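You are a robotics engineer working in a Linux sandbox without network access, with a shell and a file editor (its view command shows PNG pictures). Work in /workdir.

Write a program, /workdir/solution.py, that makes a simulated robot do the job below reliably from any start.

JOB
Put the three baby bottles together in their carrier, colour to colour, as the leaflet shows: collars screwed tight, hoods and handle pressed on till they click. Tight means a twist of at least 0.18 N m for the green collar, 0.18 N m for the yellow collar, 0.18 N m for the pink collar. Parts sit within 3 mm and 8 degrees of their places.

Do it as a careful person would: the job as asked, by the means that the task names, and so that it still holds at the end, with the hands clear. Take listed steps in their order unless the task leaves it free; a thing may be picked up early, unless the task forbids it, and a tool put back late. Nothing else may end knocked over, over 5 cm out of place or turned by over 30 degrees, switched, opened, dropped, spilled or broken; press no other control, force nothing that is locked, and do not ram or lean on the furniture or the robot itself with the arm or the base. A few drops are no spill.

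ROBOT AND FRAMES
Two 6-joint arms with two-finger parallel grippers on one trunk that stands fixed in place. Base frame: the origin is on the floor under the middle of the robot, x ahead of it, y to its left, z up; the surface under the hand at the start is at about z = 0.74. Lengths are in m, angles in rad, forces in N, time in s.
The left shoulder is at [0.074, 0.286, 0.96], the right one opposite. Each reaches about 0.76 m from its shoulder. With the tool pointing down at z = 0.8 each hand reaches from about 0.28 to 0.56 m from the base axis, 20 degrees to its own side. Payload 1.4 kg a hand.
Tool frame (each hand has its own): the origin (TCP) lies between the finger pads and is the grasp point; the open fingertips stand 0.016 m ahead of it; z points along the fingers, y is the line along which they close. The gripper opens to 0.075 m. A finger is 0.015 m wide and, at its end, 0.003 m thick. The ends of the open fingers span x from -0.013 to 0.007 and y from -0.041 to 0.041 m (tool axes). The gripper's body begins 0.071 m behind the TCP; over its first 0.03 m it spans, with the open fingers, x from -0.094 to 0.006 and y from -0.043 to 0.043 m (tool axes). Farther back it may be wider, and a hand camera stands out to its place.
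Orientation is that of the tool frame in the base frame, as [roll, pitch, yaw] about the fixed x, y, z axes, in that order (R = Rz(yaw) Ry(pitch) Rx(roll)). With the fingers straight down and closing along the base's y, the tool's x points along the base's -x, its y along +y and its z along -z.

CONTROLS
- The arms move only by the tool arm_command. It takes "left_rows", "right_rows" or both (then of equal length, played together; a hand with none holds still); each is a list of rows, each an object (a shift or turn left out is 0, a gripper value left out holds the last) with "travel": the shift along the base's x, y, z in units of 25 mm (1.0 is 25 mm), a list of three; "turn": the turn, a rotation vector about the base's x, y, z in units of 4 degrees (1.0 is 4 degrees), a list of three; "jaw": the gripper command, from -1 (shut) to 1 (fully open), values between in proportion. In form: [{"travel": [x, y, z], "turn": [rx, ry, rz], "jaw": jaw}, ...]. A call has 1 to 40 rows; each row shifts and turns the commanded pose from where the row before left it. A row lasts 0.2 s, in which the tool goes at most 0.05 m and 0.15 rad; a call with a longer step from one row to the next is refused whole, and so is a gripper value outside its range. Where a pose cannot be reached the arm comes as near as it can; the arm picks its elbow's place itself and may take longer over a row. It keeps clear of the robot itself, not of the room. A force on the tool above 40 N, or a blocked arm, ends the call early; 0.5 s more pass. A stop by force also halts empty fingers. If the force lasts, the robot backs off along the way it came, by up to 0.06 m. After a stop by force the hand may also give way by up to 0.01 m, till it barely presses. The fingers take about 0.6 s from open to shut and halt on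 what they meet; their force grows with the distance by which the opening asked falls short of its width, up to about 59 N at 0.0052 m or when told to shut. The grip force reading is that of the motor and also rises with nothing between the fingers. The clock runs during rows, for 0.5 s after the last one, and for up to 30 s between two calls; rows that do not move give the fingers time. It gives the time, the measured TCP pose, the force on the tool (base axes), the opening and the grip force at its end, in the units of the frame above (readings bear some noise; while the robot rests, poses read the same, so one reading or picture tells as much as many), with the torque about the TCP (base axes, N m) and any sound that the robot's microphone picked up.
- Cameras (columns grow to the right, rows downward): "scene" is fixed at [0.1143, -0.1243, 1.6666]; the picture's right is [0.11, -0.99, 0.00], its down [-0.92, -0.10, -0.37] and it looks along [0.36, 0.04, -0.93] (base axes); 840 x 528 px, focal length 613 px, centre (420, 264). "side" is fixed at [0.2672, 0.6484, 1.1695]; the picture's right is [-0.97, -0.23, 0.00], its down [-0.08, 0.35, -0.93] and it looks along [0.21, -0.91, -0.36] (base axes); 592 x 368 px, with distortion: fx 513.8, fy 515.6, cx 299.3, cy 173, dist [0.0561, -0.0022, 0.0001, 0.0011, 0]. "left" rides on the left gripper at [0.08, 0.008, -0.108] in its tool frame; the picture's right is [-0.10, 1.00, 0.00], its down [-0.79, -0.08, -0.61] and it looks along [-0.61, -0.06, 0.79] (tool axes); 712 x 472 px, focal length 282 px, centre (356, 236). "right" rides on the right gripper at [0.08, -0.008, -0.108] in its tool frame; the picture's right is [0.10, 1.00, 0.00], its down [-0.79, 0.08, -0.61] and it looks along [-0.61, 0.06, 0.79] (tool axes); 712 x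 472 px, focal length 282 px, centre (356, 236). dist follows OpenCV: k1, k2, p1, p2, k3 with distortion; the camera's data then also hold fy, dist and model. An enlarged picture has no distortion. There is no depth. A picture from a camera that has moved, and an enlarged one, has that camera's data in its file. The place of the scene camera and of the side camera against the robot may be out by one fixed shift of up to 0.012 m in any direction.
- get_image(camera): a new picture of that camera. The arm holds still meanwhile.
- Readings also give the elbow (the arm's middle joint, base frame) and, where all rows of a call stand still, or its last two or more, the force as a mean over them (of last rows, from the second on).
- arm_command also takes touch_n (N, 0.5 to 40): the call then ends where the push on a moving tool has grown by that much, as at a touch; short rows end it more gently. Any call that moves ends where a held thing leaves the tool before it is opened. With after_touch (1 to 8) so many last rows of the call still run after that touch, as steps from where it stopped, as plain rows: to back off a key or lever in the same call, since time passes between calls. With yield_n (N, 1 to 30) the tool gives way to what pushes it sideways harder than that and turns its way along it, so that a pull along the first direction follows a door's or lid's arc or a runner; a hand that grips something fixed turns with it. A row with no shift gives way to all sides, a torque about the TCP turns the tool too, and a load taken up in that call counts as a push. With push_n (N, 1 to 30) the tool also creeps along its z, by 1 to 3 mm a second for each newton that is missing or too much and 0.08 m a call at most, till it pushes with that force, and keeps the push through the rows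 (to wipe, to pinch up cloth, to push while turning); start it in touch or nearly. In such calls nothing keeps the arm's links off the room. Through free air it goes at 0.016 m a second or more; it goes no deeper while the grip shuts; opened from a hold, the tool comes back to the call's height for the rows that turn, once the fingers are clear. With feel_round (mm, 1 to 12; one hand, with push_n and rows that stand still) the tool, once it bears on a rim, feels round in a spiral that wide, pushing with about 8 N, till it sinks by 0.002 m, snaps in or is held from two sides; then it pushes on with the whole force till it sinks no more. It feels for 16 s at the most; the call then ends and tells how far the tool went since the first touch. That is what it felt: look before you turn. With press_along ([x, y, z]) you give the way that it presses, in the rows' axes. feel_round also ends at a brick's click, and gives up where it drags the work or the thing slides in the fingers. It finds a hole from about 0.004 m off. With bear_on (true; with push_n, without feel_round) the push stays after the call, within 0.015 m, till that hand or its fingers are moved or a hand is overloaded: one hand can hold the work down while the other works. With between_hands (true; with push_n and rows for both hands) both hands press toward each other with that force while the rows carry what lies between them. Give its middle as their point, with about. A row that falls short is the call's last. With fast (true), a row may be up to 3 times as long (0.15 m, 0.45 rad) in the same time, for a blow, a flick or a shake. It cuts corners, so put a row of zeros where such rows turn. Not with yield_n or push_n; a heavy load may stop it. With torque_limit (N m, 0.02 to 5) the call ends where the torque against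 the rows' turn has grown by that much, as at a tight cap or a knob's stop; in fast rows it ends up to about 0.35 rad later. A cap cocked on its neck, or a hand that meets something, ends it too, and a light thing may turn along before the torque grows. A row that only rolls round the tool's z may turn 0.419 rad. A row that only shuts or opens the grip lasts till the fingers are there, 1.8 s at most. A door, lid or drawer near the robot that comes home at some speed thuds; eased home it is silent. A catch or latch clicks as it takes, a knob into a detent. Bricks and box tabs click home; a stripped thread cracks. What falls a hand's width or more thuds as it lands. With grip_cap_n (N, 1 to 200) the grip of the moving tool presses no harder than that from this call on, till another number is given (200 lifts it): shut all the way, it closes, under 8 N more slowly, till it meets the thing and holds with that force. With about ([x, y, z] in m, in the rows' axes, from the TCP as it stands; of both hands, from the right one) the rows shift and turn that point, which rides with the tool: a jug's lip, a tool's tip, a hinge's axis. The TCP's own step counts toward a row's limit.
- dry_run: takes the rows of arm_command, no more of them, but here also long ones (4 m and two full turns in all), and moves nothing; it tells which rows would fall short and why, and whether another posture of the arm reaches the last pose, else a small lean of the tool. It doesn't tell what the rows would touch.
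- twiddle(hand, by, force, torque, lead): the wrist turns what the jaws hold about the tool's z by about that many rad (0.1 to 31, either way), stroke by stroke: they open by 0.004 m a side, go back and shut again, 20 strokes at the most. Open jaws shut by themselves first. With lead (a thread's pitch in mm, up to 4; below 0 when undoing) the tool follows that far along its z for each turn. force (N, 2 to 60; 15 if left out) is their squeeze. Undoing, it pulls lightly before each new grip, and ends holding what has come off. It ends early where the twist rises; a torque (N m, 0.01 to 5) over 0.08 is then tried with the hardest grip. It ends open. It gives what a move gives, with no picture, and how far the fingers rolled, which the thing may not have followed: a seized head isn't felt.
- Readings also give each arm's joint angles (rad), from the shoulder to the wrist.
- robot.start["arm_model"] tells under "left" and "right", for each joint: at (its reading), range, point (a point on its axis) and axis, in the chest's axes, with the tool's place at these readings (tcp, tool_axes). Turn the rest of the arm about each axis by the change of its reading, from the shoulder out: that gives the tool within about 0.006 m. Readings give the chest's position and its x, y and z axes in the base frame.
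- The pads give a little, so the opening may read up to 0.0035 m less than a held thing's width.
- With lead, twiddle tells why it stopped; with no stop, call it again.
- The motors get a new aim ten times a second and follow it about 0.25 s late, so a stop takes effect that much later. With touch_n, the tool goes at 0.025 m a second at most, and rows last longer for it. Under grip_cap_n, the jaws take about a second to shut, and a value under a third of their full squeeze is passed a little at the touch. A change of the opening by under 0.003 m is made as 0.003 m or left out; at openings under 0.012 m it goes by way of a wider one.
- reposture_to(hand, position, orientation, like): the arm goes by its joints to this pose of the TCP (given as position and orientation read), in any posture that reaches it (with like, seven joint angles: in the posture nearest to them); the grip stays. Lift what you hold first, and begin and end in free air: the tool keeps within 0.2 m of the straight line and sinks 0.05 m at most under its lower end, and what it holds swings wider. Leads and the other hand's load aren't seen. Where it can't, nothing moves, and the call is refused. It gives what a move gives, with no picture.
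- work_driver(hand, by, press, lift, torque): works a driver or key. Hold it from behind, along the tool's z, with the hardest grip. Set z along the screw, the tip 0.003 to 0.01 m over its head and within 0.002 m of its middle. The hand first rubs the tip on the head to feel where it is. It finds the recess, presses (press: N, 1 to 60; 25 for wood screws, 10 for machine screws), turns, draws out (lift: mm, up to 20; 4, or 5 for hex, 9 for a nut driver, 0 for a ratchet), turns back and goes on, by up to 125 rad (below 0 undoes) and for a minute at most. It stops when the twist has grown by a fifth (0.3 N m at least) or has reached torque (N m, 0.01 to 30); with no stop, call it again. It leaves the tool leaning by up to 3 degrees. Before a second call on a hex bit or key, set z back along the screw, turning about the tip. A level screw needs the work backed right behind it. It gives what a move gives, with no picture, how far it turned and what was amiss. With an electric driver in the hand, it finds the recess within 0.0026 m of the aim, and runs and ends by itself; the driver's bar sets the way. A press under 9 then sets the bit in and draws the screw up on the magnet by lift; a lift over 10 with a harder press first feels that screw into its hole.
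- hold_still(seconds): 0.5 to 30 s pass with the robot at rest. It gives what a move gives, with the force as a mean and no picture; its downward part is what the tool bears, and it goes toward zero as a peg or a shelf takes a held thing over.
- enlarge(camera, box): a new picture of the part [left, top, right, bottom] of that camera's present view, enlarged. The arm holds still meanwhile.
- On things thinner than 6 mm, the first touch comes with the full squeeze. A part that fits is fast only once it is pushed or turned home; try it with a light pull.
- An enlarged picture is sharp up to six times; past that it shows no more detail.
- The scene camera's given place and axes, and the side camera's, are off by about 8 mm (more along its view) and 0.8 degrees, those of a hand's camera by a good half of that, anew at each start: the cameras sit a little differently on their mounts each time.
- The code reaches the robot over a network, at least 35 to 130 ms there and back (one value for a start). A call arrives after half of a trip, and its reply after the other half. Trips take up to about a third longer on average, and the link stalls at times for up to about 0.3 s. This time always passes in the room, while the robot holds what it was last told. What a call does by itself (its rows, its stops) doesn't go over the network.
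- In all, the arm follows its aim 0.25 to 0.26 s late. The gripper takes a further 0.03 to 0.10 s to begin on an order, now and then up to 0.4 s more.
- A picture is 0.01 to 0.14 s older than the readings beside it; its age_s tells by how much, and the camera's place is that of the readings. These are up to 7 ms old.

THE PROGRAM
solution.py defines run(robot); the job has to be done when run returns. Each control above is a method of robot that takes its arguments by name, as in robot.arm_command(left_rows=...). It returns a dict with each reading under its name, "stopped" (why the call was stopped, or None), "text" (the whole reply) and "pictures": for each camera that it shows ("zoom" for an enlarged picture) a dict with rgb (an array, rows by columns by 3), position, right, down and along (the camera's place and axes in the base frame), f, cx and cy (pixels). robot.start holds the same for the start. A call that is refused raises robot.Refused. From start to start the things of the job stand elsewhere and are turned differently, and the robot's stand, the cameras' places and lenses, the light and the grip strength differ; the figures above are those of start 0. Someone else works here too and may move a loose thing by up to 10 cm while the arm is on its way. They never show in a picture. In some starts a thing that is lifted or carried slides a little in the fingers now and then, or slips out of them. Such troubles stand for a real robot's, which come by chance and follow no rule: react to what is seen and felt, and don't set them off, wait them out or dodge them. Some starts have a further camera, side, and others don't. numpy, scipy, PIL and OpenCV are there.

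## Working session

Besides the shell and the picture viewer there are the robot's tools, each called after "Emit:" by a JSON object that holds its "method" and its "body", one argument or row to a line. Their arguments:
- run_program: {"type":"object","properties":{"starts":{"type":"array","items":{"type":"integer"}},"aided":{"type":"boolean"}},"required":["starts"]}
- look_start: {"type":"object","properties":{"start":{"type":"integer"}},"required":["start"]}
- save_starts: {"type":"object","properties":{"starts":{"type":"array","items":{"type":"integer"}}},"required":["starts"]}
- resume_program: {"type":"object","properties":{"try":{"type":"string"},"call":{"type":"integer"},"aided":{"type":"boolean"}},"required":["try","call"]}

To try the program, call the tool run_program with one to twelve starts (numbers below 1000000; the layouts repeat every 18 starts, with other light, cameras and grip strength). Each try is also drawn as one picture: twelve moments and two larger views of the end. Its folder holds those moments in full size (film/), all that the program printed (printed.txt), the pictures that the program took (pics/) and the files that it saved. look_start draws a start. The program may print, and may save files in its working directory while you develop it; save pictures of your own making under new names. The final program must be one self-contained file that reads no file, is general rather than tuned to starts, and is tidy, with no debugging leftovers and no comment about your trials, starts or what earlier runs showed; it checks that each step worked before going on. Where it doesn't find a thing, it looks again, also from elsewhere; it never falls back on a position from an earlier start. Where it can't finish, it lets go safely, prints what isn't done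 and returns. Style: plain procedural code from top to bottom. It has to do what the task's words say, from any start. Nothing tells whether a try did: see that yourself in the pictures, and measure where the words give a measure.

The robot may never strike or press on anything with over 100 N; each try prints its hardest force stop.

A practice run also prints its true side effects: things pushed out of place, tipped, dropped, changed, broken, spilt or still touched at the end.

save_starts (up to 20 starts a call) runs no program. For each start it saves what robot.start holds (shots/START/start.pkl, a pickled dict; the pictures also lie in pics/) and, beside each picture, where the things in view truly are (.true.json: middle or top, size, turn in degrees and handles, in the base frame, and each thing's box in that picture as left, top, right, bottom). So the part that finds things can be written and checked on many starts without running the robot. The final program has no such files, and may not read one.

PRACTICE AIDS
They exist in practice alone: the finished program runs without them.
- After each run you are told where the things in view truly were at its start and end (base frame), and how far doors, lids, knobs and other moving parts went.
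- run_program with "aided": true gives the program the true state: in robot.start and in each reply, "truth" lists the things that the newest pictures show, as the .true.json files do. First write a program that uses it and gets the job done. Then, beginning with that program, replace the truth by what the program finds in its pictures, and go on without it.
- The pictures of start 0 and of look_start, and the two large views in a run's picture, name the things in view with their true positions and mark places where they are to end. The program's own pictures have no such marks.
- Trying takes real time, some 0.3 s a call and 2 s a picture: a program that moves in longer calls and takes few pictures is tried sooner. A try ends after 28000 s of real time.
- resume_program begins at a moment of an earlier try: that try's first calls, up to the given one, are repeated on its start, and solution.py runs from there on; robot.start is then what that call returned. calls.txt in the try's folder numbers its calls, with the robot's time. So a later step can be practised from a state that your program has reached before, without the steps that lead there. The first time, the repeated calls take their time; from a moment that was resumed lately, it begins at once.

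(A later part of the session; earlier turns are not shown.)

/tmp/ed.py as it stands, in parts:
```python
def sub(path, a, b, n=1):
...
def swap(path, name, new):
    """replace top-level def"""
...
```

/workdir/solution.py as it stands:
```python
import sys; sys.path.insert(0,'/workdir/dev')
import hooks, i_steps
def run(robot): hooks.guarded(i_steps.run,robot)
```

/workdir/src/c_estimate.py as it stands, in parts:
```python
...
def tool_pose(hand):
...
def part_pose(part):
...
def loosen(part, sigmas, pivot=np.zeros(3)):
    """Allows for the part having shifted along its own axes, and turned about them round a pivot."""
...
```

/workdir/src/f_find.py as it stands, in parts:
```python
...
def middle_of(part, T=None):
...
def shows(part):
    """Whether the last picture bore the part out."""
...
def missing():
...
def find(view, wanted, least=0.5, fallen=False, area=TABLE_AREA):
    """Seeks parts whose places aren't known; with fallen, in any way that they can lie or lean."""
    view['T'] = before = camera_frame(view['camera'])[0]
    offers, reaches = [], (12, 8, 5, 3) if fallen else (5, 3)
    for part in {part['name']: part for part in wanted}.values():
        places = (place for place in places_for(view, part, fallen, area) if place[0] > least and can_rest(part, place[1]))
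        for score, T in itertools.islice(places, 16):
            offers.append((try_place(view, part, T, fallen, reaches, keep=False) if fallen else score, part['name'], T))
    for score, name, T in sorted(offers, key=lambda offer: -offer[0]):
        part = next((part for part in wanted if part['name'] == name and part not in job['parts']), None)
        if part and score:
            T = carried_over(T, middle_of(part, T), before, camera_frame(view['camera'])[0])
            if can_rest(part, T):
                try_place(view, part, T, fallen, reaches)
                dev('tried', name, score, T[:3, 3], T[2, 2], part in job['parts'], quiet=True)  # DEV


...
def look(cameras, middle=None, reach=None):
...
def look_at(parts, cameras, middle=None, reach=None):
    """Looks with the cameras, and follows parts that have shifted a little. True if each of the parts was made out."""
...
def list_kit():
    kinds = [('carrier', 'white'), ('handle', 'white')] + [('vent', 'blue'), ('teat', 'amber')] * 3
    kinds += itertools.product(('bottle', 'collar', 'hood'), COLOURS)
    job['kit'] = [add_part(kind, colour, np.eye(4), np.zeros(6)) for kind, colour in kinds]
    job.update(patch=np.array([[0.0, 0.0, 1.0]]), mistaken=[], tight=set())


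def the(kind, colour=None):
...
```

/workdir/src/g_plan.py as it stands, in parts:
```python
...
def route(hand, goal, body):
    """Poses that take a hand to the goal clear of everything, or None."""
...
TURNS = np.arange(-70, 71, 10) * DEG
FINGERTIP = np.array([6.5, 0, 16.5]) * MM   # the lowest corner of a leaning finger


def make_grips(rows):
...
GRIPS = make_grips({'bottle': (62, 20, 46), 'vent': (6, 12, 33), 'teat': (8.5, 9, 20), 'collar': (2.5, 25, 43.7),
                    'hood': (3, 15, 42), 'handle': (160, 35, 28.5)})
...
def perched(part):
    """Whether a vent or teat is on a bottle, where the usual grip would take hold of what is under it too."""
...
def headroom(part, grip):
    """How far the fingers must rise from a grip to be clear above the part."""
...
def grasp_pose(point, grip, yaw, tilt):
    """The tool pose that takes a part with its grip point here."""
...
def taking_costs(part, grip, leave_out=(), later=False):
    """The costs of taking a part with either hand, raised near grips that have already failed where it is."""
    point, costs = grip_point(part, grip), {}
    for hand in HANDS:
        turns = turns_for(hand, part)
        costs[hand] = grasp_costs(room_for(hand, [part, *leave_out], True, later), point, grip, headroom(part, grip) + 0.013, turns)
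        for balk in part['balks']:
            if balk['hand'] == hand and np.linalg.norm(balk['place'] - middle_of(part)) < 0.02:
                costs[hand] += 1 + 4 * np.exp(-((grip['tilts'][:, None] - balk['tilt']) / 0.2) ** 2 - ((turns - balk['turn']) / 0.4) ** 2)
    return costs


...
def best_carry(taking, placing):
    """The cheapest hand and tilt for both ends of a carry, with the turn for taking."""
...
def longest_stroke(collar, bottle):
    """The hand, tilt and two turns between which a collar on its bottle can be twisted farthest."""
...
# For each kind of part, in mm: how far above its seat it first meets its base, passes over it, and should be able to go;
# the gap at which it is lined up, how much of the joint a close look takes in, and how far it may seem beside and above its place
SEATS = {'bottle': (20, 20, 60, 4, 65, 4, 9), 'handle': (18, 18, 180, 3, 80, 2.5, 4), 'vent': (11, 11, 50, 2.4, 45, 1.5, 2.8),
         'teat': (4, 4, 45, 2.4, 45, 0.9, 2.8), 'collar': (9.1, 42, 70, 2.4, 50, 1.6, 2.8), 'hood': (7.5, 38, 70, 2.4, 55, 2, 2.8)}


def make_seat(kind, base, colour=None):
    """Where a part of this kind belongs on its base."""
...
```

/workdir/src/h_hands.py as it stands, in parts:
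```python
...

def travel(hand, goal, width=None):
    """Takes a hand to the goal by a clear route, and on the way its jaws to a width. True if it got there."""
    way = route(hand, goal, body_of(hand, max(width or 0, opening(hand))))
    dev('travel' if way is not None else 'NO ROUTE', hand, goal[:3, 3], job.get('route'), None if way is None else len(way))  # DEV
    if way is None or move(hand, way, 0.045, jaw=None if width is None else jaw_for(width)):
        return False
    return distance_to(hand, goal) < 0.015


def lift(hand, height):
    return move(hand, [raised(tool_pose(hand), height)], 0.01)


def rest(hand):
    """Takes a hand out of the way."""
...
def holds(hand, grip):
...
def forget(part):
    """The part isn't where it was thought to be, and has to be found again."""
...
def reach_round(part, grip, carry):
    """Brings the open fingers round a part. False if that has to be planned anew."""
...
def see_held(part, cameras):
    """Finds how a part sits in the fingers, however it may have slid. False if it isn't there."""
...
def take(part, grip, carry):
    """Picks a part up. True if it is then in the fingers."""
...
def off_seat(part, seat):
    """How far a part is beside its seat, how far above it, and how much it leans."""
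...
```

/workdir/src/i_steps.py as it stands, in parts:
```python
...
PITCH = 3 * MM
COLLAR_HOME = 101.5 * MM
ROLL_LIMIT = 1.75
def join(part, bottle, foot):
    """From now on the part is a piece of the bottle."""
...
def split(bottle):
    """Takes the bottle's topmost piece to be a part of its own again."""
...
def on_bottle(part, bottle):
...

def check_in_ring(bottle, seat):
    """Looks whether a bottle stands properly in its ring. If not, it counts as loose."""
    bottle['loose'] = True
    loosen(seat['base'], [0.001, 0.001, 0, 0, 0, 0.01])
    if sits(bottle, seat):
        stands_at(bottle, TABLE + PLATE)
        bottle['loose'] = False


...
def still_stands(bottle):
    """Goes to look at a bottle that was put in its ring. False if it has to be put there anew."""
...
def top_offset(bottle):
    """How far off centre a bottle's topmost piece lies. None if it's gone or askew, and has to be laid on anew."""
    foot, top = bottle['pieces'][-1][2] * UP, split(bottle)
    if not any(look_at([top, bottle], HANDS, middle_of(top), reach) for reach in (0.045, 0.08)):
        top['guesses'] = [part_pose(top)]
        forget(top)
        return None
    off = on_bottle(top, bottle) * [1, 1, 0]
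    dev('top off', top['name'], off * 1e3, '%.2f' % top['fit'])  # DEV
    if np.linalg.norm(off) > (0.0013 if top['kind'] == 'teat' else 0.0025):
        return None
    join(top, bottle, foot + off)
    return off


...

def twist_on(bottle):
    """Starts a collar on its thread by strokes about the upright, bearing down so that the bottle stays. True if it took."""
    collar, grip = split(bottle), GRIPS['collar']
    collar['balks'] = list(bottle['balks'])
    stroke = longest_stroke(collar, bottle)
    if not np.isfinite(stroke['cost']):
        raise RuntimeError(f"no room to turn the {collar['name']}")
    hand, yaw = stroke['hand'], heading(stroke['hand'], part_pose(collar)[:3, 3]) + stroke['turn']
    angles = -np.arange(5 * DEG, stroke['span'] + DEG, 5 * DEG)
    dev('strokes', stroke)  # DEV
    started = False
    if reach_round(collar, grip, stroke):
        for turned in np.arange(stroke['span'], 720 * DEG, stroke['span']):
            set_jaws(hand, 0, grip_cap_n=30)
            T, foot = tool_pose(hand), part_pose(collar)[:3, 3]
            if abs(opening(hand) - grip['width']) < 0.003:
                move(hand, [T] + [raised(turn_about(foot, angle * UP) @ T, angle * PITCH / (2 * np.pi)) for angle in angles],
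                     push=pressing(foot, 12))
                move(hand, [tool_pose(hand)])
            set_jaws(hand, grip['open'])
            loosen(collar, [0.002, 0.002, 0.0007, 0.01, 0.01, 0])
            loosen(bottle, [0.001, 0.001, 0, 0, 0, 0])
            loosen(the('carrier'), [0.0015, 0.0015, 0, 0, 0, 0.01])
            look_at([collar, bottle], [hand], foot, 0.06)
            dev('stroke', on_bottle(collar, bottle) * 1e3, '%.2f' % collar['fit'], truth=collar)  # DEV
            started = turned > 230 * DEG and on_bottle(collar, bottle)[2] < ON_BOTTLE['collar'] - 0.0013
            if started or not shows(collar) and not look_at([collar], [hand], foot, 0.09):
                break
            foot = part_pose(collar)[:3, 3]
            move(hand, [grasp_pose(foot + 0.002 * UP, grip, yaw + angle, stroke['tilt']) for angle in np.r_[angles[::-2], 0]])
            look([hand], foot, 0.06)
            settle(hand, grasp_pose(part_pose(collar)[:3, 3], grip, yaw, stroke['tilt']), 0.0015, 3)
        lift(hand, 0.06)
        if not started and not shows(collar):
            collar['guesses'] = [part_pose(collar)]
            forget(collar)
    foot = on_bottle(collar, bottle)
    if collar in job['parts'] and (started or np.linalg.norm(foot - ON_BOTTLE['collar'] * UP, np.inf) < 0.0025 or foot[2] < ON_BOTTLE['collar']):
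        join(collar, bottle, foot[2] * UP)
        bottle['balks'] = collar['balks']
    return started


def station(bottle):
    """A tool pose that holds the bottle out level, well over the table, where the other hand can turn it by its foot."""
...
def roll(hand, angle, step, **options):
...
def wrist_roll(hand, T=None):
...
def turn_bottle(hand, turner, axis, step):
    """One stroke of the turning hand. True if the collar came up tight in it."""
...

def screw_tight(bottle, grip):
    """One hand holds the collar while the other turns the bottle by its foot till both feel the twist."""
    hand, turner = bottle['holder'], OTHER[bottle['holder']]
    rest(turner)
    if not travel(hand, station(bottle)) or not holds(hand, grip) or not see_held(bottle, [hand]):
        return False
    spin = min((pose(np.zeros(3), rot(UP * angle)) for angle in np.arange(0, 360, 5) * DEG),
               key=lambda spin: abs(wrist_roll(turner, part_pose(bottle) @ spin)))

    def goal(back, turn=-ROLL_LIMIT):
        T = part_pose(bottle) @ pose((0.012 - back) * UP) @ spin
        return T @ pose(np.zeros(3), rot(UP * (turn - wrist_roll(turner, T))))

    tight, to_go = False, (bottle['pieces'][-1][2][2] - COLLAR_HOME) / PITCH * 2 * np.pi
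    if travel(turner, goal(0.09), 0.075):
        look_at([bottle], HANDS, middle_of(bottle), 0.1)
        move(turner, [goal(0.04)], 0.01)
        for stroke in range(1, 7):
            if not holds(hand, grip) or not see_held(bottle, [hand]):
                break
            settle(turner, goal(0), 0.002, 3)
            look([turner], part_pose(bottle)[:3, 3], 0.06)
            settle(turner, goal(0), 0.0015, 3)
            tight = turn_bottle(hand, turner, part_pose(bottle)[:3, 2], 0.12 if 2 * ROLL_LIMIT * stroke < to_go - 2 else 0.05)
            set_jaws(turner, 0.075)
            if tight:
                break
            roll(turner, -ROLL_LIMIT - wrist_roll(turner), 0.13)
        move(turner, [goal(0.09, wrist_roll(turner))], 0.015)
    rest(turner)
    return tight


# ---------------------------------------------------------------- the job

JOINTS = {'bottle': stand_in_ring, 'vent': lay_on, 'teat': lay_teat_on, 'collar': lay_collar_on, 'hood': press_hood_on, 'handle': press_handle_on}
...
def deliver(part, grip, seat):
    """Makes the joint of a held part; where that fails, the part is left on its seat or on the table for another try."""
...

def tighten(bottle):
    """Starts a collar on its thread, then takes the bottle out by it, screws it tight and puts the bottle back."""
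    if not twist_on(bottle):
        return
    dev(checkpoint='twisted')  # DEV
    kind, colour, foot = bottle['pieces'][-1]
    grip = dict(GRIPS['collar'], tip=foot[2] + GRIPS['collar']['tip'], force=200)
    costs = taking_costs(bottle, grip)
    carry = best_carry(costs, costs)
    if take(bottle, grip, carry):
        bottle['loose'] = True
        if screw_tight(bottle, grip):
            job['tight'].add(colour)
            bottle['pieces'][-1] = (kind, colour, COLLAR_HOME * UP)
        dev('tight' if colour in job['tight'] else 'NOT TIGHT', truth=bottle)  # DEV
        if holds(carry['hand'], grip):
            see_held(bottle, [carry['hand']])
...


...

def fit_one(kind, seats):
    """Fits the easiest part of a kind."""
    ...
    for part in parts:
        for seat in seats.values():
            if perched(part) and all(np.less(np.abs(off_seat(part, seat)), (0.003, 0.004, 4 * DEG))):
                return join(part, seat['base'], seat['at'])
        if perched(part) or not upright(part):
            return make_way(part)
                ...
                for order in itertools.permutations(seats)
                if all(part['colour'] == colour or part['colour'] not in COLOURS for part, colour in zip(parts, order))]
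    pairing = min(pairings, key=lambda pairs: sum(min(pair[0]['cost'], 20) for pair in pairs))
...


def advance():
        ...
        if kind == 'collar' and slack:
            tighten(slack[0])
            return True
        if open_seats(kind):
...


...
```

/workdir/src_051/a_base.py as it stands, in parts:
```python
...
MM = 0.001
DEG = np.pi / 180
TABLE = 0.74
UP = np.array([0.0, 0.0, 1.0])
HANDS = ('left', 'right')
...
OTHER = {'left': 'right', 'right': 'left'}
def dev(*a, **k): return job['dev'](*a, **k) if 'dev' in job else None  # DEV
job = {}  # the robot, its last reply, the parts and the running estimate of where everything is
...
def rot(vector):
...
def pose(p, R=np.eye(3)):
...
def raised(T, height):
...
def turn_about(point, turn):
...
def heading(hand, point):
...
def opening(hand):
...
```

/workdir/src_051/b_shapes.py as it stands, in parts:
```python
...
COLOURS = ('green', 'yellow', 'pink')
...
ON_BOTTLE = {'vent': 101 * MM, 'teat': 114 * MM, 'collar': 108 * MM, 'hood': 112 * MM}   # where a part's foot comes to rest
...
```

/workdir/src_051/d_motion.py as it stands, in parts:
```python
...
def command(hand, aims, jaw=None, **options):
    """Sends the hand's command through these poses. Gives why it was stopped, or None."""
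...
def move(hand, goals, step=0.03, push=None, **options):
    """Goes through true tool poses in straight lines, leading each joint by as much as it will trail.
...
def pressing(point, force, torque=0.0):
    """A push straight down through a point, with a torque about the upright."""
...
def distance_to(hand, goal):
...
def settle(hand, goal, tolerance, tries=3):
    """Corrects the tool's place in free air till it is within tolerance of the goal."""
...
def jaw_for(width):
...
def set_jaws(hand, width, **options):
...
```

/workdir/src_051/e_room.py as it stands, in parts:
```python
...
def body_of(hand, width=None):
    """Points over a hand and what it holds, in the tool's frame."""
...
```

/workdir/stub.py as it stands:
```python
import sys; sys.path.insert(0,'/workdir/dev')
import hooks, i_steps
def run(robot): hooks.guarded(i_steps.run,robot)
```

```bash
cd /workdir; cat > /tmp/e1.py <<'EOF'
import sys; sys.path.insert(0,'/tmp')
from ed import *
# --- find: reaches grow with the picture's scale
sub('f_find.py', """    offers, reaches = [], (12, 8, 5, 3) if fallen else (5, 3)
""", """    enlarged = view['f'] * MM > 2.2 * np.linalg.norm(before[:3, 3] - np.r_[area.mean(0), TABLE])
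    offers, reaches = [], (5, 3) if not fallen else (20, 14, 9, 5, 3) if enlarged else (12, 8, 5, 3)
""")
sub('f_find.py', "mistaken=[], tight=set())", "mistaken=[], started=set(), tight=set())")
# --- travel
swap('h_hands.py', 'travel', '''
def travel(hand, goal, width=None):
    """Takes a hand to the goal by a clear route, and on the way its jaws to a width. True if it got there."""
    if width is not None and width < opening(hand) - 0.005:
        set_jaws(hand, width)
    way = route(hand, goal, body_of(hand, max(width or 0, opening(hand))))
    dev('travel' if way is not None else 'NO ROUTE', hand, goal[:3, 3], job.get('route'), None if way is None else len(way))  # DEV
    if way is None or move(hand, way, 0.045, jaw=None if width is None else jaw_for(width)):
        return False
    if distance_to(hand, goal) > 0.015:
        dev('fell short', (goal - tool_pose(hand))[:3, 3] * 1e3)  # DEV
        move(hand, [goal], 0.01)
    return distance_to(hand, goal) < 0.015
''')
# --- palm clear of the part itself
sub('g_plan.py', """FINGERTIP = np.array([6.5, 0, 16.5]) * MM   # the lowest corner of a leaning finger
""", """FINGERTIP = np.array([6.5, 0, 16.5]) * MM   # the lowest corner of a leaning finger
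FINGER_LENGTH = 82.5 * MM
""")
sub('g_plan.py', """        for balk in part['balks']:
""", """        costs[hand][headroom(part, grip) * np.cos(grip['tilts']) > FINGER_LENGTH] = np.inf
        for balk in part['balks']:
""")
# --- twist_on
swap('i_steps.py', 'twist_on', '''
def twist_on(bottle):
    """Starts a collar on its thread by strokes about the upright, bearing down so that the bottle stays."""
    collar, grip = split(bottle), GRIPS['collar']
    collar['balks'] = list(bottle['balks'])
    stroke = longest_stroke(collar, bottle)
    if not np.isfinite(stroke['cost']):
        raise RuntimeError(f"no room to turn the {collar['name']}")
    hand, yaw = stroke['hand'], heading(stroke['hand'], part_pose(collar)[:3, 3]) + stroke['turn']
    angles = -np.arange(5 * DEG, stroke['span'] + DEG, 5 * DEG)
    dev('strokes', stroke)  # DEV
    if reach_round(collar, grip, stroke):
        for turned in np.arange(stroke['span'], 720 * DEG, stroke['span']):
            set_jaws(hand, 0, grip_cap_n=30)
            T, foot = tool_pose(hand), part_pose(collar)[:3, 3]
            if abs(opening(hand) - grip['width']) < 0.003:
                move(hand, [T] + [raised(turn_about(foot, angle * UP) @ T, angle * PITCH / (2 * np.pi)) for angle in angles],
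                     push=pressing(foot, 12))
                move(hand, [tool_pose(hand)])
            set_jaws(hand, grip['open'])
            loosen(collar, [0.002, 0.002, 0.0007, 0.01, 0.01, 0])
            loosen(bottle, [0.001, 0.001, 0, 0, 0, 0])
            loosen(the('carrier'), [0.0015, 0.0015, 0, 0, 0, 0.01])
            look_at([collar, bottle], [hand], foot, 0.06)
            foot = part_pose(collar)[:3, 3]
            move(hand, [grasp_pose(foot + 0.002 * UP, grip, yaw + angle, stroke['tilt']) for angle in np.r_[angles[::-2], 0]])
            look_at([collar, bottle], [hand], foot, 0.06)
            dev('stroke', on_bottle(collar, bottle) * 1e3, '%.2f' % collar['fit'], truth=collar)  # DEV
            if not shows(collar) and not look_at([collar], [hand], foot, 0.09):
                collar['guesses'] = [part_pose(collar)]
                forget(collar)
                break
            if turned > 230 * DEG and on_bottle(collar, bottle)[2] < ON_BOTTLE['collar'] - 0.0013:
                job['started'].add(bottle['colour'])
                break
            settle(hand, grasp_pose(part_pose(collar)[:3, 3], grip, yaw, stroke['tilt']), 0.0015, 3)
        lift(hand, 0.06)
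    if collar in job['parts'] and (bottle['colour'] in job['started'] or lies_on(collar, make_seat('collar', bottle))):
        join(collar, bottle, on_bottle(collar, bottle) * UP)
        bottle['balks'] = collar['balks']
''')
sub('i_steps.py', '''def check_in_ring(bottle, seat):''', '''def lies_on(part, seat):
    """Whether a loose part is where it belongs already; a collar may be some way down its thread."""
    aside, above, lean = off_seat(part, seat)
    return aside < 0.003 + 0.001 * (part['kind'] == 'bottle') and -0.008 < above < 0.004 and lean < 4 * DEG


def check_in_ring(bottle, seat):''')
swap('i_steps.py', 'screw_tight', '''
def screw_tight(bottle, grip):
    """One hand holds the collar while the other turns the bottle by its foot till both feel the twist."""
    hand, turner = bottle['holder'], OTHER[bottle['holder']]
    rest(turner)
    if not travel(hand, station(bottle)) or not holds(hand, grip) or not see_held(bottle, [hand]):
        return
    spin = min((pose(np.zeros(3), rot(UP * angle)) for angle in np.arange(0, 360, 5) * DEG),
               key=lambda spin: abs(wrist_roll(turner, part_pose(bottle) @ spin)))

    def goal(back, turn=-ROLL_LIMIT):
        T = part_pose(bottle) @ pose((0.012 - back) * UP) @ spin
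        return T @ pose(np.zeros(3), rot(UP * (turn - wrist_roll(turner, T))))

    if travel(turner, goal(0.09), 0.075):
        look_at([bottle], HANDS, middle_of(bottle), 0.1)
        move(turner, [goal(0.04)], 0.01)
        for _ in range(6):
            if not holds(hand, grip) or not see_held(bottle, [hand]):
                break
            settle(turner, goal(0), 0.002, 3)
            look([turner], part_pose(bottle)[:3, 3], 0.06)
            settle(turner, goal(0), 0.0015, 3)
            kind, colour, foot = bottle['pieces'][-1]
            to_go = foot[2] - COLLAR_HOME - 2 * ROLL_LIMIT * PITCH / (2 * np.pi)
            tight = turn_bottle(hand, turner, part_pose(bottle)[:3, 2], 0.12 if to_go > PITCH / 3 else 0.05)
            bottle['pieces'][-1] = (kind, colour, (COLLAR_HOME + max(to_go, 0) * (not tight)) * UP)
            set_jaws(turner, 0.075)
            if tight:
                job['tight'].add(colour)
                break
            roll(turner, -ROLL_LIMIT - wrist_roll(turner), 0.13)
        move(turner, [goal(0.09, wrist_roll(turner))], 0.015)
    rest(turner)
''')
swap('i_steps.py', 'tighten', '''
def tighten(bottle):
    """Takes a bottle out by its collar, screws that tight and puts the bottle back."""
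    dev('== tighten', checkpoint='twisted')  # DEV
    grip = dict(GRIPS['collar'], tip=bottle['pieces'][-1][2][2] + GRIPS['collar']['tip'], force=200)
    costs = taking_costs(bottle, grip)
    carry = best_carry(costs, costs)
    if take(bottle, grip, carry):
        bottle['loose'] = True
        screw_tight(bottle, grip)
        dev('tight' if bottle['colour'] in job['tight'] else 'NOT TIGHT', truth=bottle)  # DEV
        if holds(carry['hand'], grip):
            see_held(bottle, [carry['hand']])
        deliver(bottle, grip, make_seat('bottle', the('carrier'), bottle['colour']))
''')
sub('i_steps.py', """        for seat in seats.values():
            if perched(part) and all(np.less(np.abs(off_seat(part, seat)), (0.003, 0.004, 4 * DEG))):
                return join(part, seat['base'], seat['at'])
""", """        for seat in [seat for colour, seat in seats.items() if suits(part, colour) and lies_on(part, seat)]:
            if kind in ('vent', 'teat', 'collar'):
                return join(part, seat['base'], seat['at'])
            if kind == 'bottle' and still_stands(part) or part not in job['parts']:
                return
""")
sub('i_steps.py', "if all(part['colour'] == colour or part['colour'] not in COLOURS for part, colour in zip(parts, order))]", "if all(map(suits, parts, order))]")
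sub('i_steps.py', '''def fit_one(kind, seats):''', '''def suits(part, colour):
    return part['colour'] == colour or part['colour'] not in COLOURS


def fit_one(kind, seats):''')
sub('i_steps.py', """            tighten(slack[0])
""", """            (tighten if slack[0]['colour'] in job['started'] else twist_on)(slack[0])
""")
EOF
python3 /tmp/e1.py; grep -n "ON_BOTTLE *=" -A2 src/*.py; sed -n 1,60p src/b_shapes.py
```

```text
src/b_shapes.py:22:ON_BOTTLE = {'vent': 101 * MM, 'teat': 114 * MM, 'collar': 108 * MM, 'hood': 112 * MM}   # where a part's foot comes to rest
src/b_shapes.py-23-# hue in degrees and saturation, under white light
src/b_shapes.py-24-TINTS = {'green': (137, 0.52), 'yellow': (46.5, 0.75), 'pink': (335, 0.54), 'blue': (217, 0.63), 'amber': (37, 0.48),
from a_base import *
# ---------------------------------------------------------------- the parts' shapes

# (radius, height) in mm, from the middle of the underside round the outside to the top or to the rim of the bore
PROFILES = {
    'bottle': [(0, 0), (21, 0), (23.3, 1.1), (24.1, 3.5), (24.1, 86.3), (23.2, 90.8), (21.2, 93.8), (18.6, 97.5), (17.6, 100),
               (17.6, 112), (14.1, 112)],
    'vent': [(0, 0), (13.1, 0), (13.8, 0.7), (13.8, 11), (17.3, 11), (17.3, 13), (8.3, 13), (8.3, 16.2), (7.5, 17), (3, 17)],
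    'teat': [(0, 0), (17.2, 0), (17.2, 2.6), (11.8, 2.6), (11.8, 8.1), (10.6, 14.5), (4.9, 24.6), (4.9, 28), (5.5, 31),
             (4.8, 34), (0, 36)],
    'collar': [(0, 0), (22.2, 0), (22.2, 10), (19.8, 10), (19.8, 17.4), (19.2, 18), (12, 18)],
    'hood': [(0, 0), (22.4, 0), (22.5, 12.2), (16, 43), (0, 43)],
    'handle': [(0, 0), (15.1, 0), (15.1, 2), (9.4, 18.2), (7.1, 18.2), (7.1, 150), (15, 161), (15, 170), (11.5, 175), (0, 175)],
    'ring': [(0, 0), (27.6, 0), (27.6, 19.6), (27.2, 20), (26, 20)],
    'peg': [(0, 0), (5.6, 0), (5.6, 16.8), (4.4, 18), (0, 18)],
}
SOFT_WIDTHS = {'teat': 22.25 * MM, 'bottle': 47.2 * MM}   # these go oval in a grip that reads less
COLOURS = ('green', 'yellow', 'pink')
PLATE = 7 * MM
RING_AT = {colour: np.array([x * MM, -19.8 * MM, PLATE]) for colour, x in zip(COLOURS, (-76, 0, 76))}
PEG_AT = np.array([0, 35.2 * MM, PLATE])
ON_BOTTLE = {'vent': 101 * MM, 'teat': 114 * MM, 'collar': 108 * MM, 'hood': 112 * MM}   # where a part's foot comes to rest
# hue in degrees and saturation, under white light
TINTS = {'green': (137, 0.52), 'yellow': (46.5, 0.75), 'pink': (335, 0.54), 'blue': (217, 0.63), 'amber': (37, 0.48),
         'pale green': (139, 0.28), 'pale yellow': (52, 0.48), 'pale pink': (333, 0.26)}


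def make_shape(profile):
    points = np.array(profile, float) * MM
    steps = np.diff(points, axis=0)
    normals = unit(np.c_[steps[:, 1], -steps[:, 0]])
    if points[-1, 0] > 0:
        normals = np.r_[normals, [[-1.0, 0.0]]]
    heights = np.linspace(0, points[:, 1].max(), 400)
    radii = np.zeros_like(heights)
    for i in np.flatnonzero(steps[:, 1] > 0):
        span = (heights >= points[i, 1]) & (heights <= points[i + 1, 1])
        radii[span] = np.maximum(radii[span], np.interp(heights[span], points[i:i + 2, 1], points[i:i + 2, 0]))
    return {'points': points, 'normals': normals, 'heights': heights, 'radii': radii, 'height': heights[-1], 'radius': radii.max(),
            'bulk': np.maximum.accumulate(radii[::-1])[::-1]}


SHAPES = {kind: make_shape(profile) for kind, profile in PROFILES.items()}


def covers(shape, foot, axis, points, eye, margin, behind=False):
    """Which points the part hides from the eye or, with behind, which points have the part as their backdrop."""
    ray = unit(eye - points) * (-1 if behind else 1)
    offset = points - foot
    z0, dz = offset @ axis, ray @ axis
    flat0, flat = offset - np.outer(z0, axis), ray - np.outer(dz, axis)
    a, b, c = np.maximum((flat * flat).sum(1), 1e-9), (flat0 * flat).sum(1), (flat0 * flat0).sum(1)
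    root = np.sqrt(np.maximum(b * b - a * (c - (shape['radius'] + max(margin, 0)) ** 2), 0))
    dz = np.where(abs(dz) < 1e-6, 1e-6, dz)
    ends = np.sort([-z0 / dz, (shape['height'] - z0) / dz], axis=0)
    enter = np.maximum(np.maximum((-b - root) / a, ends[0]), 0.5 * MM)
    leave = np.minimum(np.minimum((-b + root) / a, ends[1]), np.inf if behind else np.linalg.norm(eye - points, axis=1))
    hit = np.zeros(len(points), bool)
    k = np.flatnonzero(leave > enter)
    if len(k):
```

```bash
cd /workdir; cat > /tmp/e2.py <<'EOF'
import sys; sys.path.insert(0,'/tmp')
from ed import *
sub('g_plan.py', """# the gap at which it is lined up, how much of the joint a close look takes in, and how far it may seem beside and above its place
SEATS = {'bottle': (20, 20, 60, 4, 65, 4, 9), 'handle': (18, 18, 180, 3, 80, 2.5, 4), 'vent': (11, 11, 50, 2.4, 45, 1.5, 2.8),
         'teat': (4, 4, 45, 2.4, 45, 0.9, 2.8), 'collar': (9.1, 42, 70, 2.4, 50, 1.6, 2.8), 'hood': (7.5, 38, 70, 2.4, 55, 2, 2.8)}
""", """# the gap at which it is lined up, how much of the joint a close look takes in, and how far it may seem beside and above its place
SEATS = {'bottle': (20, 20, 60, 4, 65, 4, 9), 'handle': (18, 18, 180, 3, 80, 2.5, 4), 'vent': (11, 11, 50, 2.4, 45, 2.5, 3.5),
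         'teat': (4, 4, 45, 2.4, 45, 1.3, 3.5), 'collar': (9.1, 42, 70, 2.4, 50, 2.5, 3), 'hood': (7.5, 38, 70, 2.4, 55, 2, 2.8)}
""")
EOF
grep -h -E "sits|ASKEW" runs/05[12]_*/log.txt runs/049_*/log.txt | awk '{k=$6; print $4,k,$7,$8,$9}' | python3 -c "
import sys,collections,numpy as np
d=collections.defaultdict(list)
for l in sys.stdin:
    p=l.split(); d[p[1]].append([float(x) for x in p[2:5]]+[p[0]=='ASKEW'])
for k,v in d.items():
    v=np.array(v); print(k,len(v),'aside',np.percentile(v[:,0],[50,95,100]),'above',np.percentile(v[:,1],[0,5,50,95,100]),'lean',np.percentile(v[:,2],[50,95,100]),'askew',v[v[:,3]>0][:,:3].tolist())
"; grep -h "top off" runs/05[12]_*/log.txt runs/049_*/log.txt | sed 's/[][]/ /g' | awk '{print $7, sqrt($8*$8+$9*$9)*(($8<0.01&&$8>-0.01&&$9<0.01&&$9>-0.01)?1:1)}' | sort -k1,1 -k2,2gr | awk '{c[$1]++; if(c[$1]<=5)print}'
```

```text
bottle 182 aside [0.6   1.095 1.3  ] above [-5.    -0.895 -0.     0.395  0.6  ] lean [0.2 0.6 2.2] askew []
vent 68 aside [0.3 0.6 0.7] above [0.4   0.5   0.9   1.165 1.8  ] lean [0.3 0.5 0.6] askew []
teat 65 aside [0.3  0.68 0.8 ] above [-0.1   0.1   0.3   0.78  1.9 ] lean [0.1 0.2 5.3] askew [[0.8, 1.9, 5.3]]
collar 59 aside [0.2  0.41 0.6 ] above [-0.5  -0.41 -0.2   0.01  0.7 ] lean [0.2  0.41 0.5 ] askew []
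hood 108 aside [0.3 0.6 1.4] above [-0.5 -0.4  0.6  1.   1.3] lean [0.2 0.7 0.9] askew []
handle 19 aside [0.4  1.26 2.7 ] above [-2.8  -1.    0.8   1.52  1.7 ] lean [ 0.1  14.47 16.  ] askew [[1.1, -0.8, 14.3], [2.7, 0.0, 16.0]]
teat 0.782923
teat 0.643453
teat 0.562418
teat 0.557848
teat 0.54289
vent 1.0842
vent 0.962491
vent 0.689355
vent 0.6088
vent 0.608763
```

```bash
cd /workdir; cat > /tmp/e2.py <<'EOF'
import sys; sys.path.insert(0,'/tmp')
from ed import *
swap('i_steps.py','lies_on','''
def lies_on(part, seat):
    """Whether a part seems to be on its seat; a collar may be some way down its thread."""
    aside, above, lean = off_seat(part, seat)
    return aside < 1.5 * seat['play'] and -0.008 < above < 1.2 * seat['proud'] and lean < 4 * DEG
''')
sub('i_steps.py',"""    if np.linalg.norm(off) > (0.0013 if top['kind'] == 'teat' else 0.0025):
""","""    if not lies_on(top, make_seat(top['kind'], bottle)):
""")
sub('i_steps.py',"""        for seat in [seat for colour, seat in seats.items() if suits(part, colour) and lies_on(part, seat)]:
            if kind in ('vent', 'teat', 'collar'):
                return join(part, seat['base'], seat['at'])
            if kind == 'bottle' and still_stands(part) or part not in job['parts']:
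                return
""","""        seat = next((seat for colour, seat in seats.items() if suits(part, colour) and lies_on(part, seat)), None)
        if seat and kind in ('vent', 'teat', 'collar'):
            return join(part, seat['base'], seat['at'])
        if seat and kind == 'bottle' and (still_stands(part) or part in missing()):
            return
""")
sub('i_steps.py',"""        deliver(bottle, grip, make_seat('bottle', the('carrier'), bottle['colour']))
""","""        deliver(bottle, grip, make_seat('bottle', the('carrier'), bottle['colour']))
    elif bottle in missing():
        job['started'].discard(bottle['colour'])
""")
EOF
python3 /tmp/e2.py
cat > src/x_drop.py <<'EOF'
"""dev bench: opens the jaws on the way, once for each listed kind"""
from i_steps import *
import h_hands, i_steps
SETS=[['bottle','teat','hood'],['vent','collar','slack'],['handle','tight','vent'],['teat','slack','bottle'],['collar','hood','tight'],['vent','teat','handle']]
plain_move=h_hands.move
def kind_of(part):
    if len(part['pieces'])>1: return 'tight' if part['colour'] in job['tight'] else 'slack'
    return part['kind']
def dropping_move(hand,goals,step=0.03,push=None,**o):
    held=[p for p in job['parts'] if p['holder']==hand]
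    if step==0.045 and held and kind_of(held[0]) in job.get('drops',{}):
        k=kind_of(held[0]); job['drops'][k][0]-=1
        if job['drops'][k][0]<0:
            n=max(1,int(len(goals)*job['drops'].pop(k)[1])); plain_move(hand,goals[:n],step,**o)
            dev('DROP',k,held[0]['name'],part_pose(held[0])[:3,3],checkpoint='drop')
            command(hand,[job['aim'][hand]],jaw_for(min(opening(hand)+0.012,0.075))); command(hand,[job['aim'][hand]],-1)
            return 'dropped'
    return plain_move(hand,goals,step,push,**o)
def run(robot):
    h_hands.move=dropping_move
    rng=np.random.default_rng(int(abs(robot.start['left_position'][0])*1e4+abs(robot.start['right_position'][1])*1e5))
    import os
    f='/tmp/dropcount'; n=int(open(f).read()) if os.path.exists(f) else 0; open(f,'w').write(str(n+1))
    job['drops']={k:[0 if k=='handle' else int(rng.integers(3)),rng.uniform(.15,.85)] for k in SETS[n%len(SETS)]}
    print(job['drops'])
    i_steps.run(robot)
EOF
cat dev/bundle.py; cat dev/tools.py | head -20; cd dev; timeout 500 python3 sim.py 0 5 2>&1 | tail -20
```

```text
import glob,re,sys
out=[]
for f in sorted(glob.glob('/workdir/src/[a-z]_*.py')):
    L=[l for l in open(f).read().rstrip('\n').split('\n') if not re.match(r'from [a-z]_\w+ import \*',l) and not l.rstrip().endswith('# DEV')]
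    out.append('\n'.join(L).strip('\n'))
s='\n\n\n'.join(out)+'\n'
assert 'dev(' not in s and 'DEV' not in s
open(sys.argv[1] if sys.argv[1:] else '/workdir/final.py','w').write(s)
print(s.count('\n'),'lines, longest',max(map(len,s.split('\n'))))
import sys,pickle,time; sys.path.insert(0,'/workdir/src'); sys.path.insert(0,'/workdir/dev')
from i_steps import *
np.set_printoptions(precision=2,suppress=True,linewidth=200)
def truth_parts(truth):
    out=[]
    for t in truth:
        w=t['name'].split(); kind={'insert':'vent'}.get(w[-1],w[-1])
        if kind not in SHAPES and kind!='carrier': continue
        c={'vent':'blue','teat':'amber','carrier':'white'}.get(kind,w[0])
        out.append((kind,c,pose([t['centre'][0],t['centre'][1],t['foot_top_z'][0]],rot(UP*t['yaw']*DEG) if kind=='carrier' else np.eye(3)),t))
    return out
def from_truth(truth,s=0.001):
    for kind,c,T,t in truth_parts(truth):
        job['parts'].append(add_part(kind,c,T,[s,s,.0002,.001,.001,.01 if kind=='carrier' else 0]))
def draw(view,name,parts=None,scale=1):
    im=np.ascontiguousarray(np.clip(view['rgb'][:,:,::-1]*255,0,255).astype(np.uint8))
    if scale!=1: im=cv2.resize(im,None,fx=scale,fy=scale,interpolation=cv2.INTER_CUBIC)
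    fr=all_frames(); view['T']=camera_frame(view['camera'],fr)[0]; pcs=solids(fr)
    for p in parts or job['parts']:
        T=part_frame(p,fr)[0]; u=None
L0 SHIFT(white handle [ 0.58 -0.24] r33 tip160 c2.5 ->[ 0.3  -0.06] lean0) AttributeError("'Fake' object has no attribute 'arm_command'") 17s
L5 AttributeError("'Fake' object has no attribute 'arm_command'") 12s
```

```bash
cd /workdir; sed -i 's/\[a-z\]_\*\.py/[a-i]_*.py/' dev/bundle.py; cat dev/sim.py | head -70
```

```text
from lay import *
HANDLES={0:(.58,-.24),1:(.67,-.37),2:(.59,-.15),3:(.68,-.18),4:(.37,-.17),5:(.47,-.08),6:(.37,-.35),7:(.36,-.2),9:(.52,-.31),10:(.41,-.22),12:(.28,-.16),13:(.62,-.27),14:(.527,-.202),15:(.32,-.36),16:(.43,-.31)}
class Fake:
    Refused=KeyError
    def __init__(s,n): s.start=pickle.load(open(f'/workdir/shots/{n}/start.pkl','rb'))
    def get_image(s,camera): return s.start
def setpose(h,T,w=None):
    job['reply']=dict(job['reply']); job['reply'][h+'_position']=T[:3,3]; job['reply'][h+'_orientation']=Rotation.from_matrix(T[:3,:3]).as_euler('xyz')
    if w is not None: job['reply'][h+'_width']=w
def all_truth(n):
    import glob
    L=layout(n)
    for m in range(500,520):
        if m%18==n: L+=layout(m)
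    for f in glob.glob('/workdir/runs/03[34]_start*/survey.pkl'):
        if int(f.split('start')[1].split('/')[0])%18==n: L+=pickle.load(open(f,'rb'))[1]
    out=[]
    for t in L:
        if not any(t['name']==u['name'] and np.hypot(*np.subtract(t['centre'],u['centre'])[:2])<.01 for u in out): out.append(t)
    return out
def setup(n):
    job.clear(); start_job(Fake(n)); list_kit(); from_truth([t for t in all_truth(n) if 'handle' not in t['name']])
    job['parts'].append(add_part('handle','white',pose([*HANDLES.get(n,(.45,-.42)),TABLE]),np.zeros(6)))
    job['kit']=list(job['parts']); mark_patch()
    for h in HANDS: setpose(h,rest_pose(h))
import i_steps as S
def fake():
    def take(p,g,c): p['c']=c; p['g']=g; return True
    def deliver(p,g,seat):
        c=p['c']; out.append(f"{p['kind'][:2]}:{c['hand'][0]}{c['tilt']/DEG:.0f}/{c['cost']:.1f}")
        if p['kind'] in('bottle','handle'): put_at(p,pose(seat_point(seat)),np.zeros(6)); p['loose']=False
        else: join(p,seat['base'],seat['at'])
    def set_down(p,g,spots):
        c=p['c']; h=c['hand']; pt=grip_point(p,g); local=inverse(grasp_pose(pt,g,heading(h,pt)+c['turn'],c['tilt']))@part_pose(p)
        cost,T,spot=best_set_down(h,p,local,spots)
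        out.append(f"SHIFT({p['name']} {pt[:2].round(2)} {h[0]}{c['tilt']/DEG:.0f} tip{g['tip']*1e3:.0f} c{c['cost']:.1f} ->{spot[:2].round(2)} lean{np.degrees(np.arccos(min(1,(T@local)[2,2]))):.0f})"); put_at(p,pose(spot),np.zeros(6))
    def tighten(b):
        c=split(b); s=longest_stroke(c,b); join(c,b,UP*.1015); job['tight'].add(b['colour']); out.append(f"tw{s['span']/DEG:.0f}" if np.isfinite(s['cost']) else 'NOSTROKE')
    def sweep(p):
        b=best_sweep(p); out.append(f"SWEEP({p['name']} {b})")
        if b: P=sweep_poses(p,*b[1]); put_at(p,pose((P[-1]-P[1])[:3,3])@part_pose(p),np.zeros(6)); out.append(str(part_pose(p)[:3,3])+'   ')
        return b is not None
    S.sweep=sweep
    S.take,S.deliver,S.set_down,S.tighten=take,deliver,set_down,tighten
out=[]
if __name__=='__main__':
  fake()
  for n in (map(int,sys.argv[1:]) if sys.argv[1:] else range(18)):
    setup(n); out.clear(); t0=time.time()
    try:
        for _ in range(30):
            if not S.advance(): break
    except Exception as e: out.append(repr(e))
    print(f"L{n}",' '.join(o for o in out if not(o[2]==':' and float(o.split('/')[1])<4) and o!='tw90'),'%.0fs'%(time.time()-t0),flush=True)
```

```bash
cd /workdir; sed -i 's/    S.sweep=sweep/    S.sweep=sweep; S.twist_on=tighten/' dev/sim.py; cd dev; (timeout 550 python3 sim.py 0 1 2 3 4 5 6 7 8 > /tmp/s1.txt 2>&1 &  timeout 550 python3 sim.py 9 10 11 12 13 14 15 16 17 > /tmp/s2.txt 2>&1; wait); cat /tmp/s1.txt /tmp/s2.txt; cd ..; cp stub.py solution.py; sed -i 's/i_steps/x_drop/g' solution.py; rm -f /tmp/dropcount; cat solution.py
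```

```text
L0 SHIFT(white handle [ 0.58 -0.24] r33 tip160 c2.5 ->[ 0.3  -0.06] lean0) 19s
L1  13s
L2 SHIFT(pink bottle [0.69 0.08] l51 tip62 c4.2 ->[0.46 0.  ] lean0) SHIFT(green hood [ 0.68 -0.16] r45 tip3 c17.4 ->[ 0.4 -0.1] lean0) SHIFT(white handle [ 0.59 -0.15] r36 tip160 c2.4 ->[ 0.38 -0.02] lean0) SWEEP(blue vent (np.float64(6.607133599188246), ('right', 1, np.float64(-0.17453292519943295), np.float64(0.9948376736367679), 0.06))) [0.7  0.06 0.74]    SHIFT(blue vent [0.7  0.06] l48 tip6 c14.6 ->[0.46 0.14] lean0) SHIFT(green hood [ 0.4 -0.1] r36 tip3 c10.1 ->[0.46 0.06] lean0) tw60 ho:r33/5.0 173s
L3 ve:l42/4.6 co:r48/5.0 tw80 SHIFT(green hood [ 0.74 -0.08] r57 tip28 c15.5 ->[0.46 0.  ] lean0) ha:r63/5.9 18s
L4  18s
L5 ho:l45/5.3 ho:r33/5.6 18s
L6 ve:r42/9.2 17s
L7  18s
L8 SHIFT(pink hood [ 0.62 -0.04] r39 tip3 c10.0 ->[ 0.32 -0.04] lean0) 27s
L9 SHIFT(amber teat [0.57 0.12] r45 tip8 c10.4 ->[0.4  0.02] lean0) SHIFT(blue vent [0.69 0.01] l51 tip14 c19.4 ->[ 0.38 -0.04] lean0) 41s
L10 ho:r45/4.2 13s
L11  14s
L12 te:l15/4.4 13s
L13  13s
L14 ve:l48/4.3 15s
L15 ho:r45/4.0 14s
L16  14s
L17  14s
import sys; sys.path.insert(0,'/workdir/dev')
import hooks, x_drop
def run(robot): hooks.guarded(x_drop.run,robot)
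```

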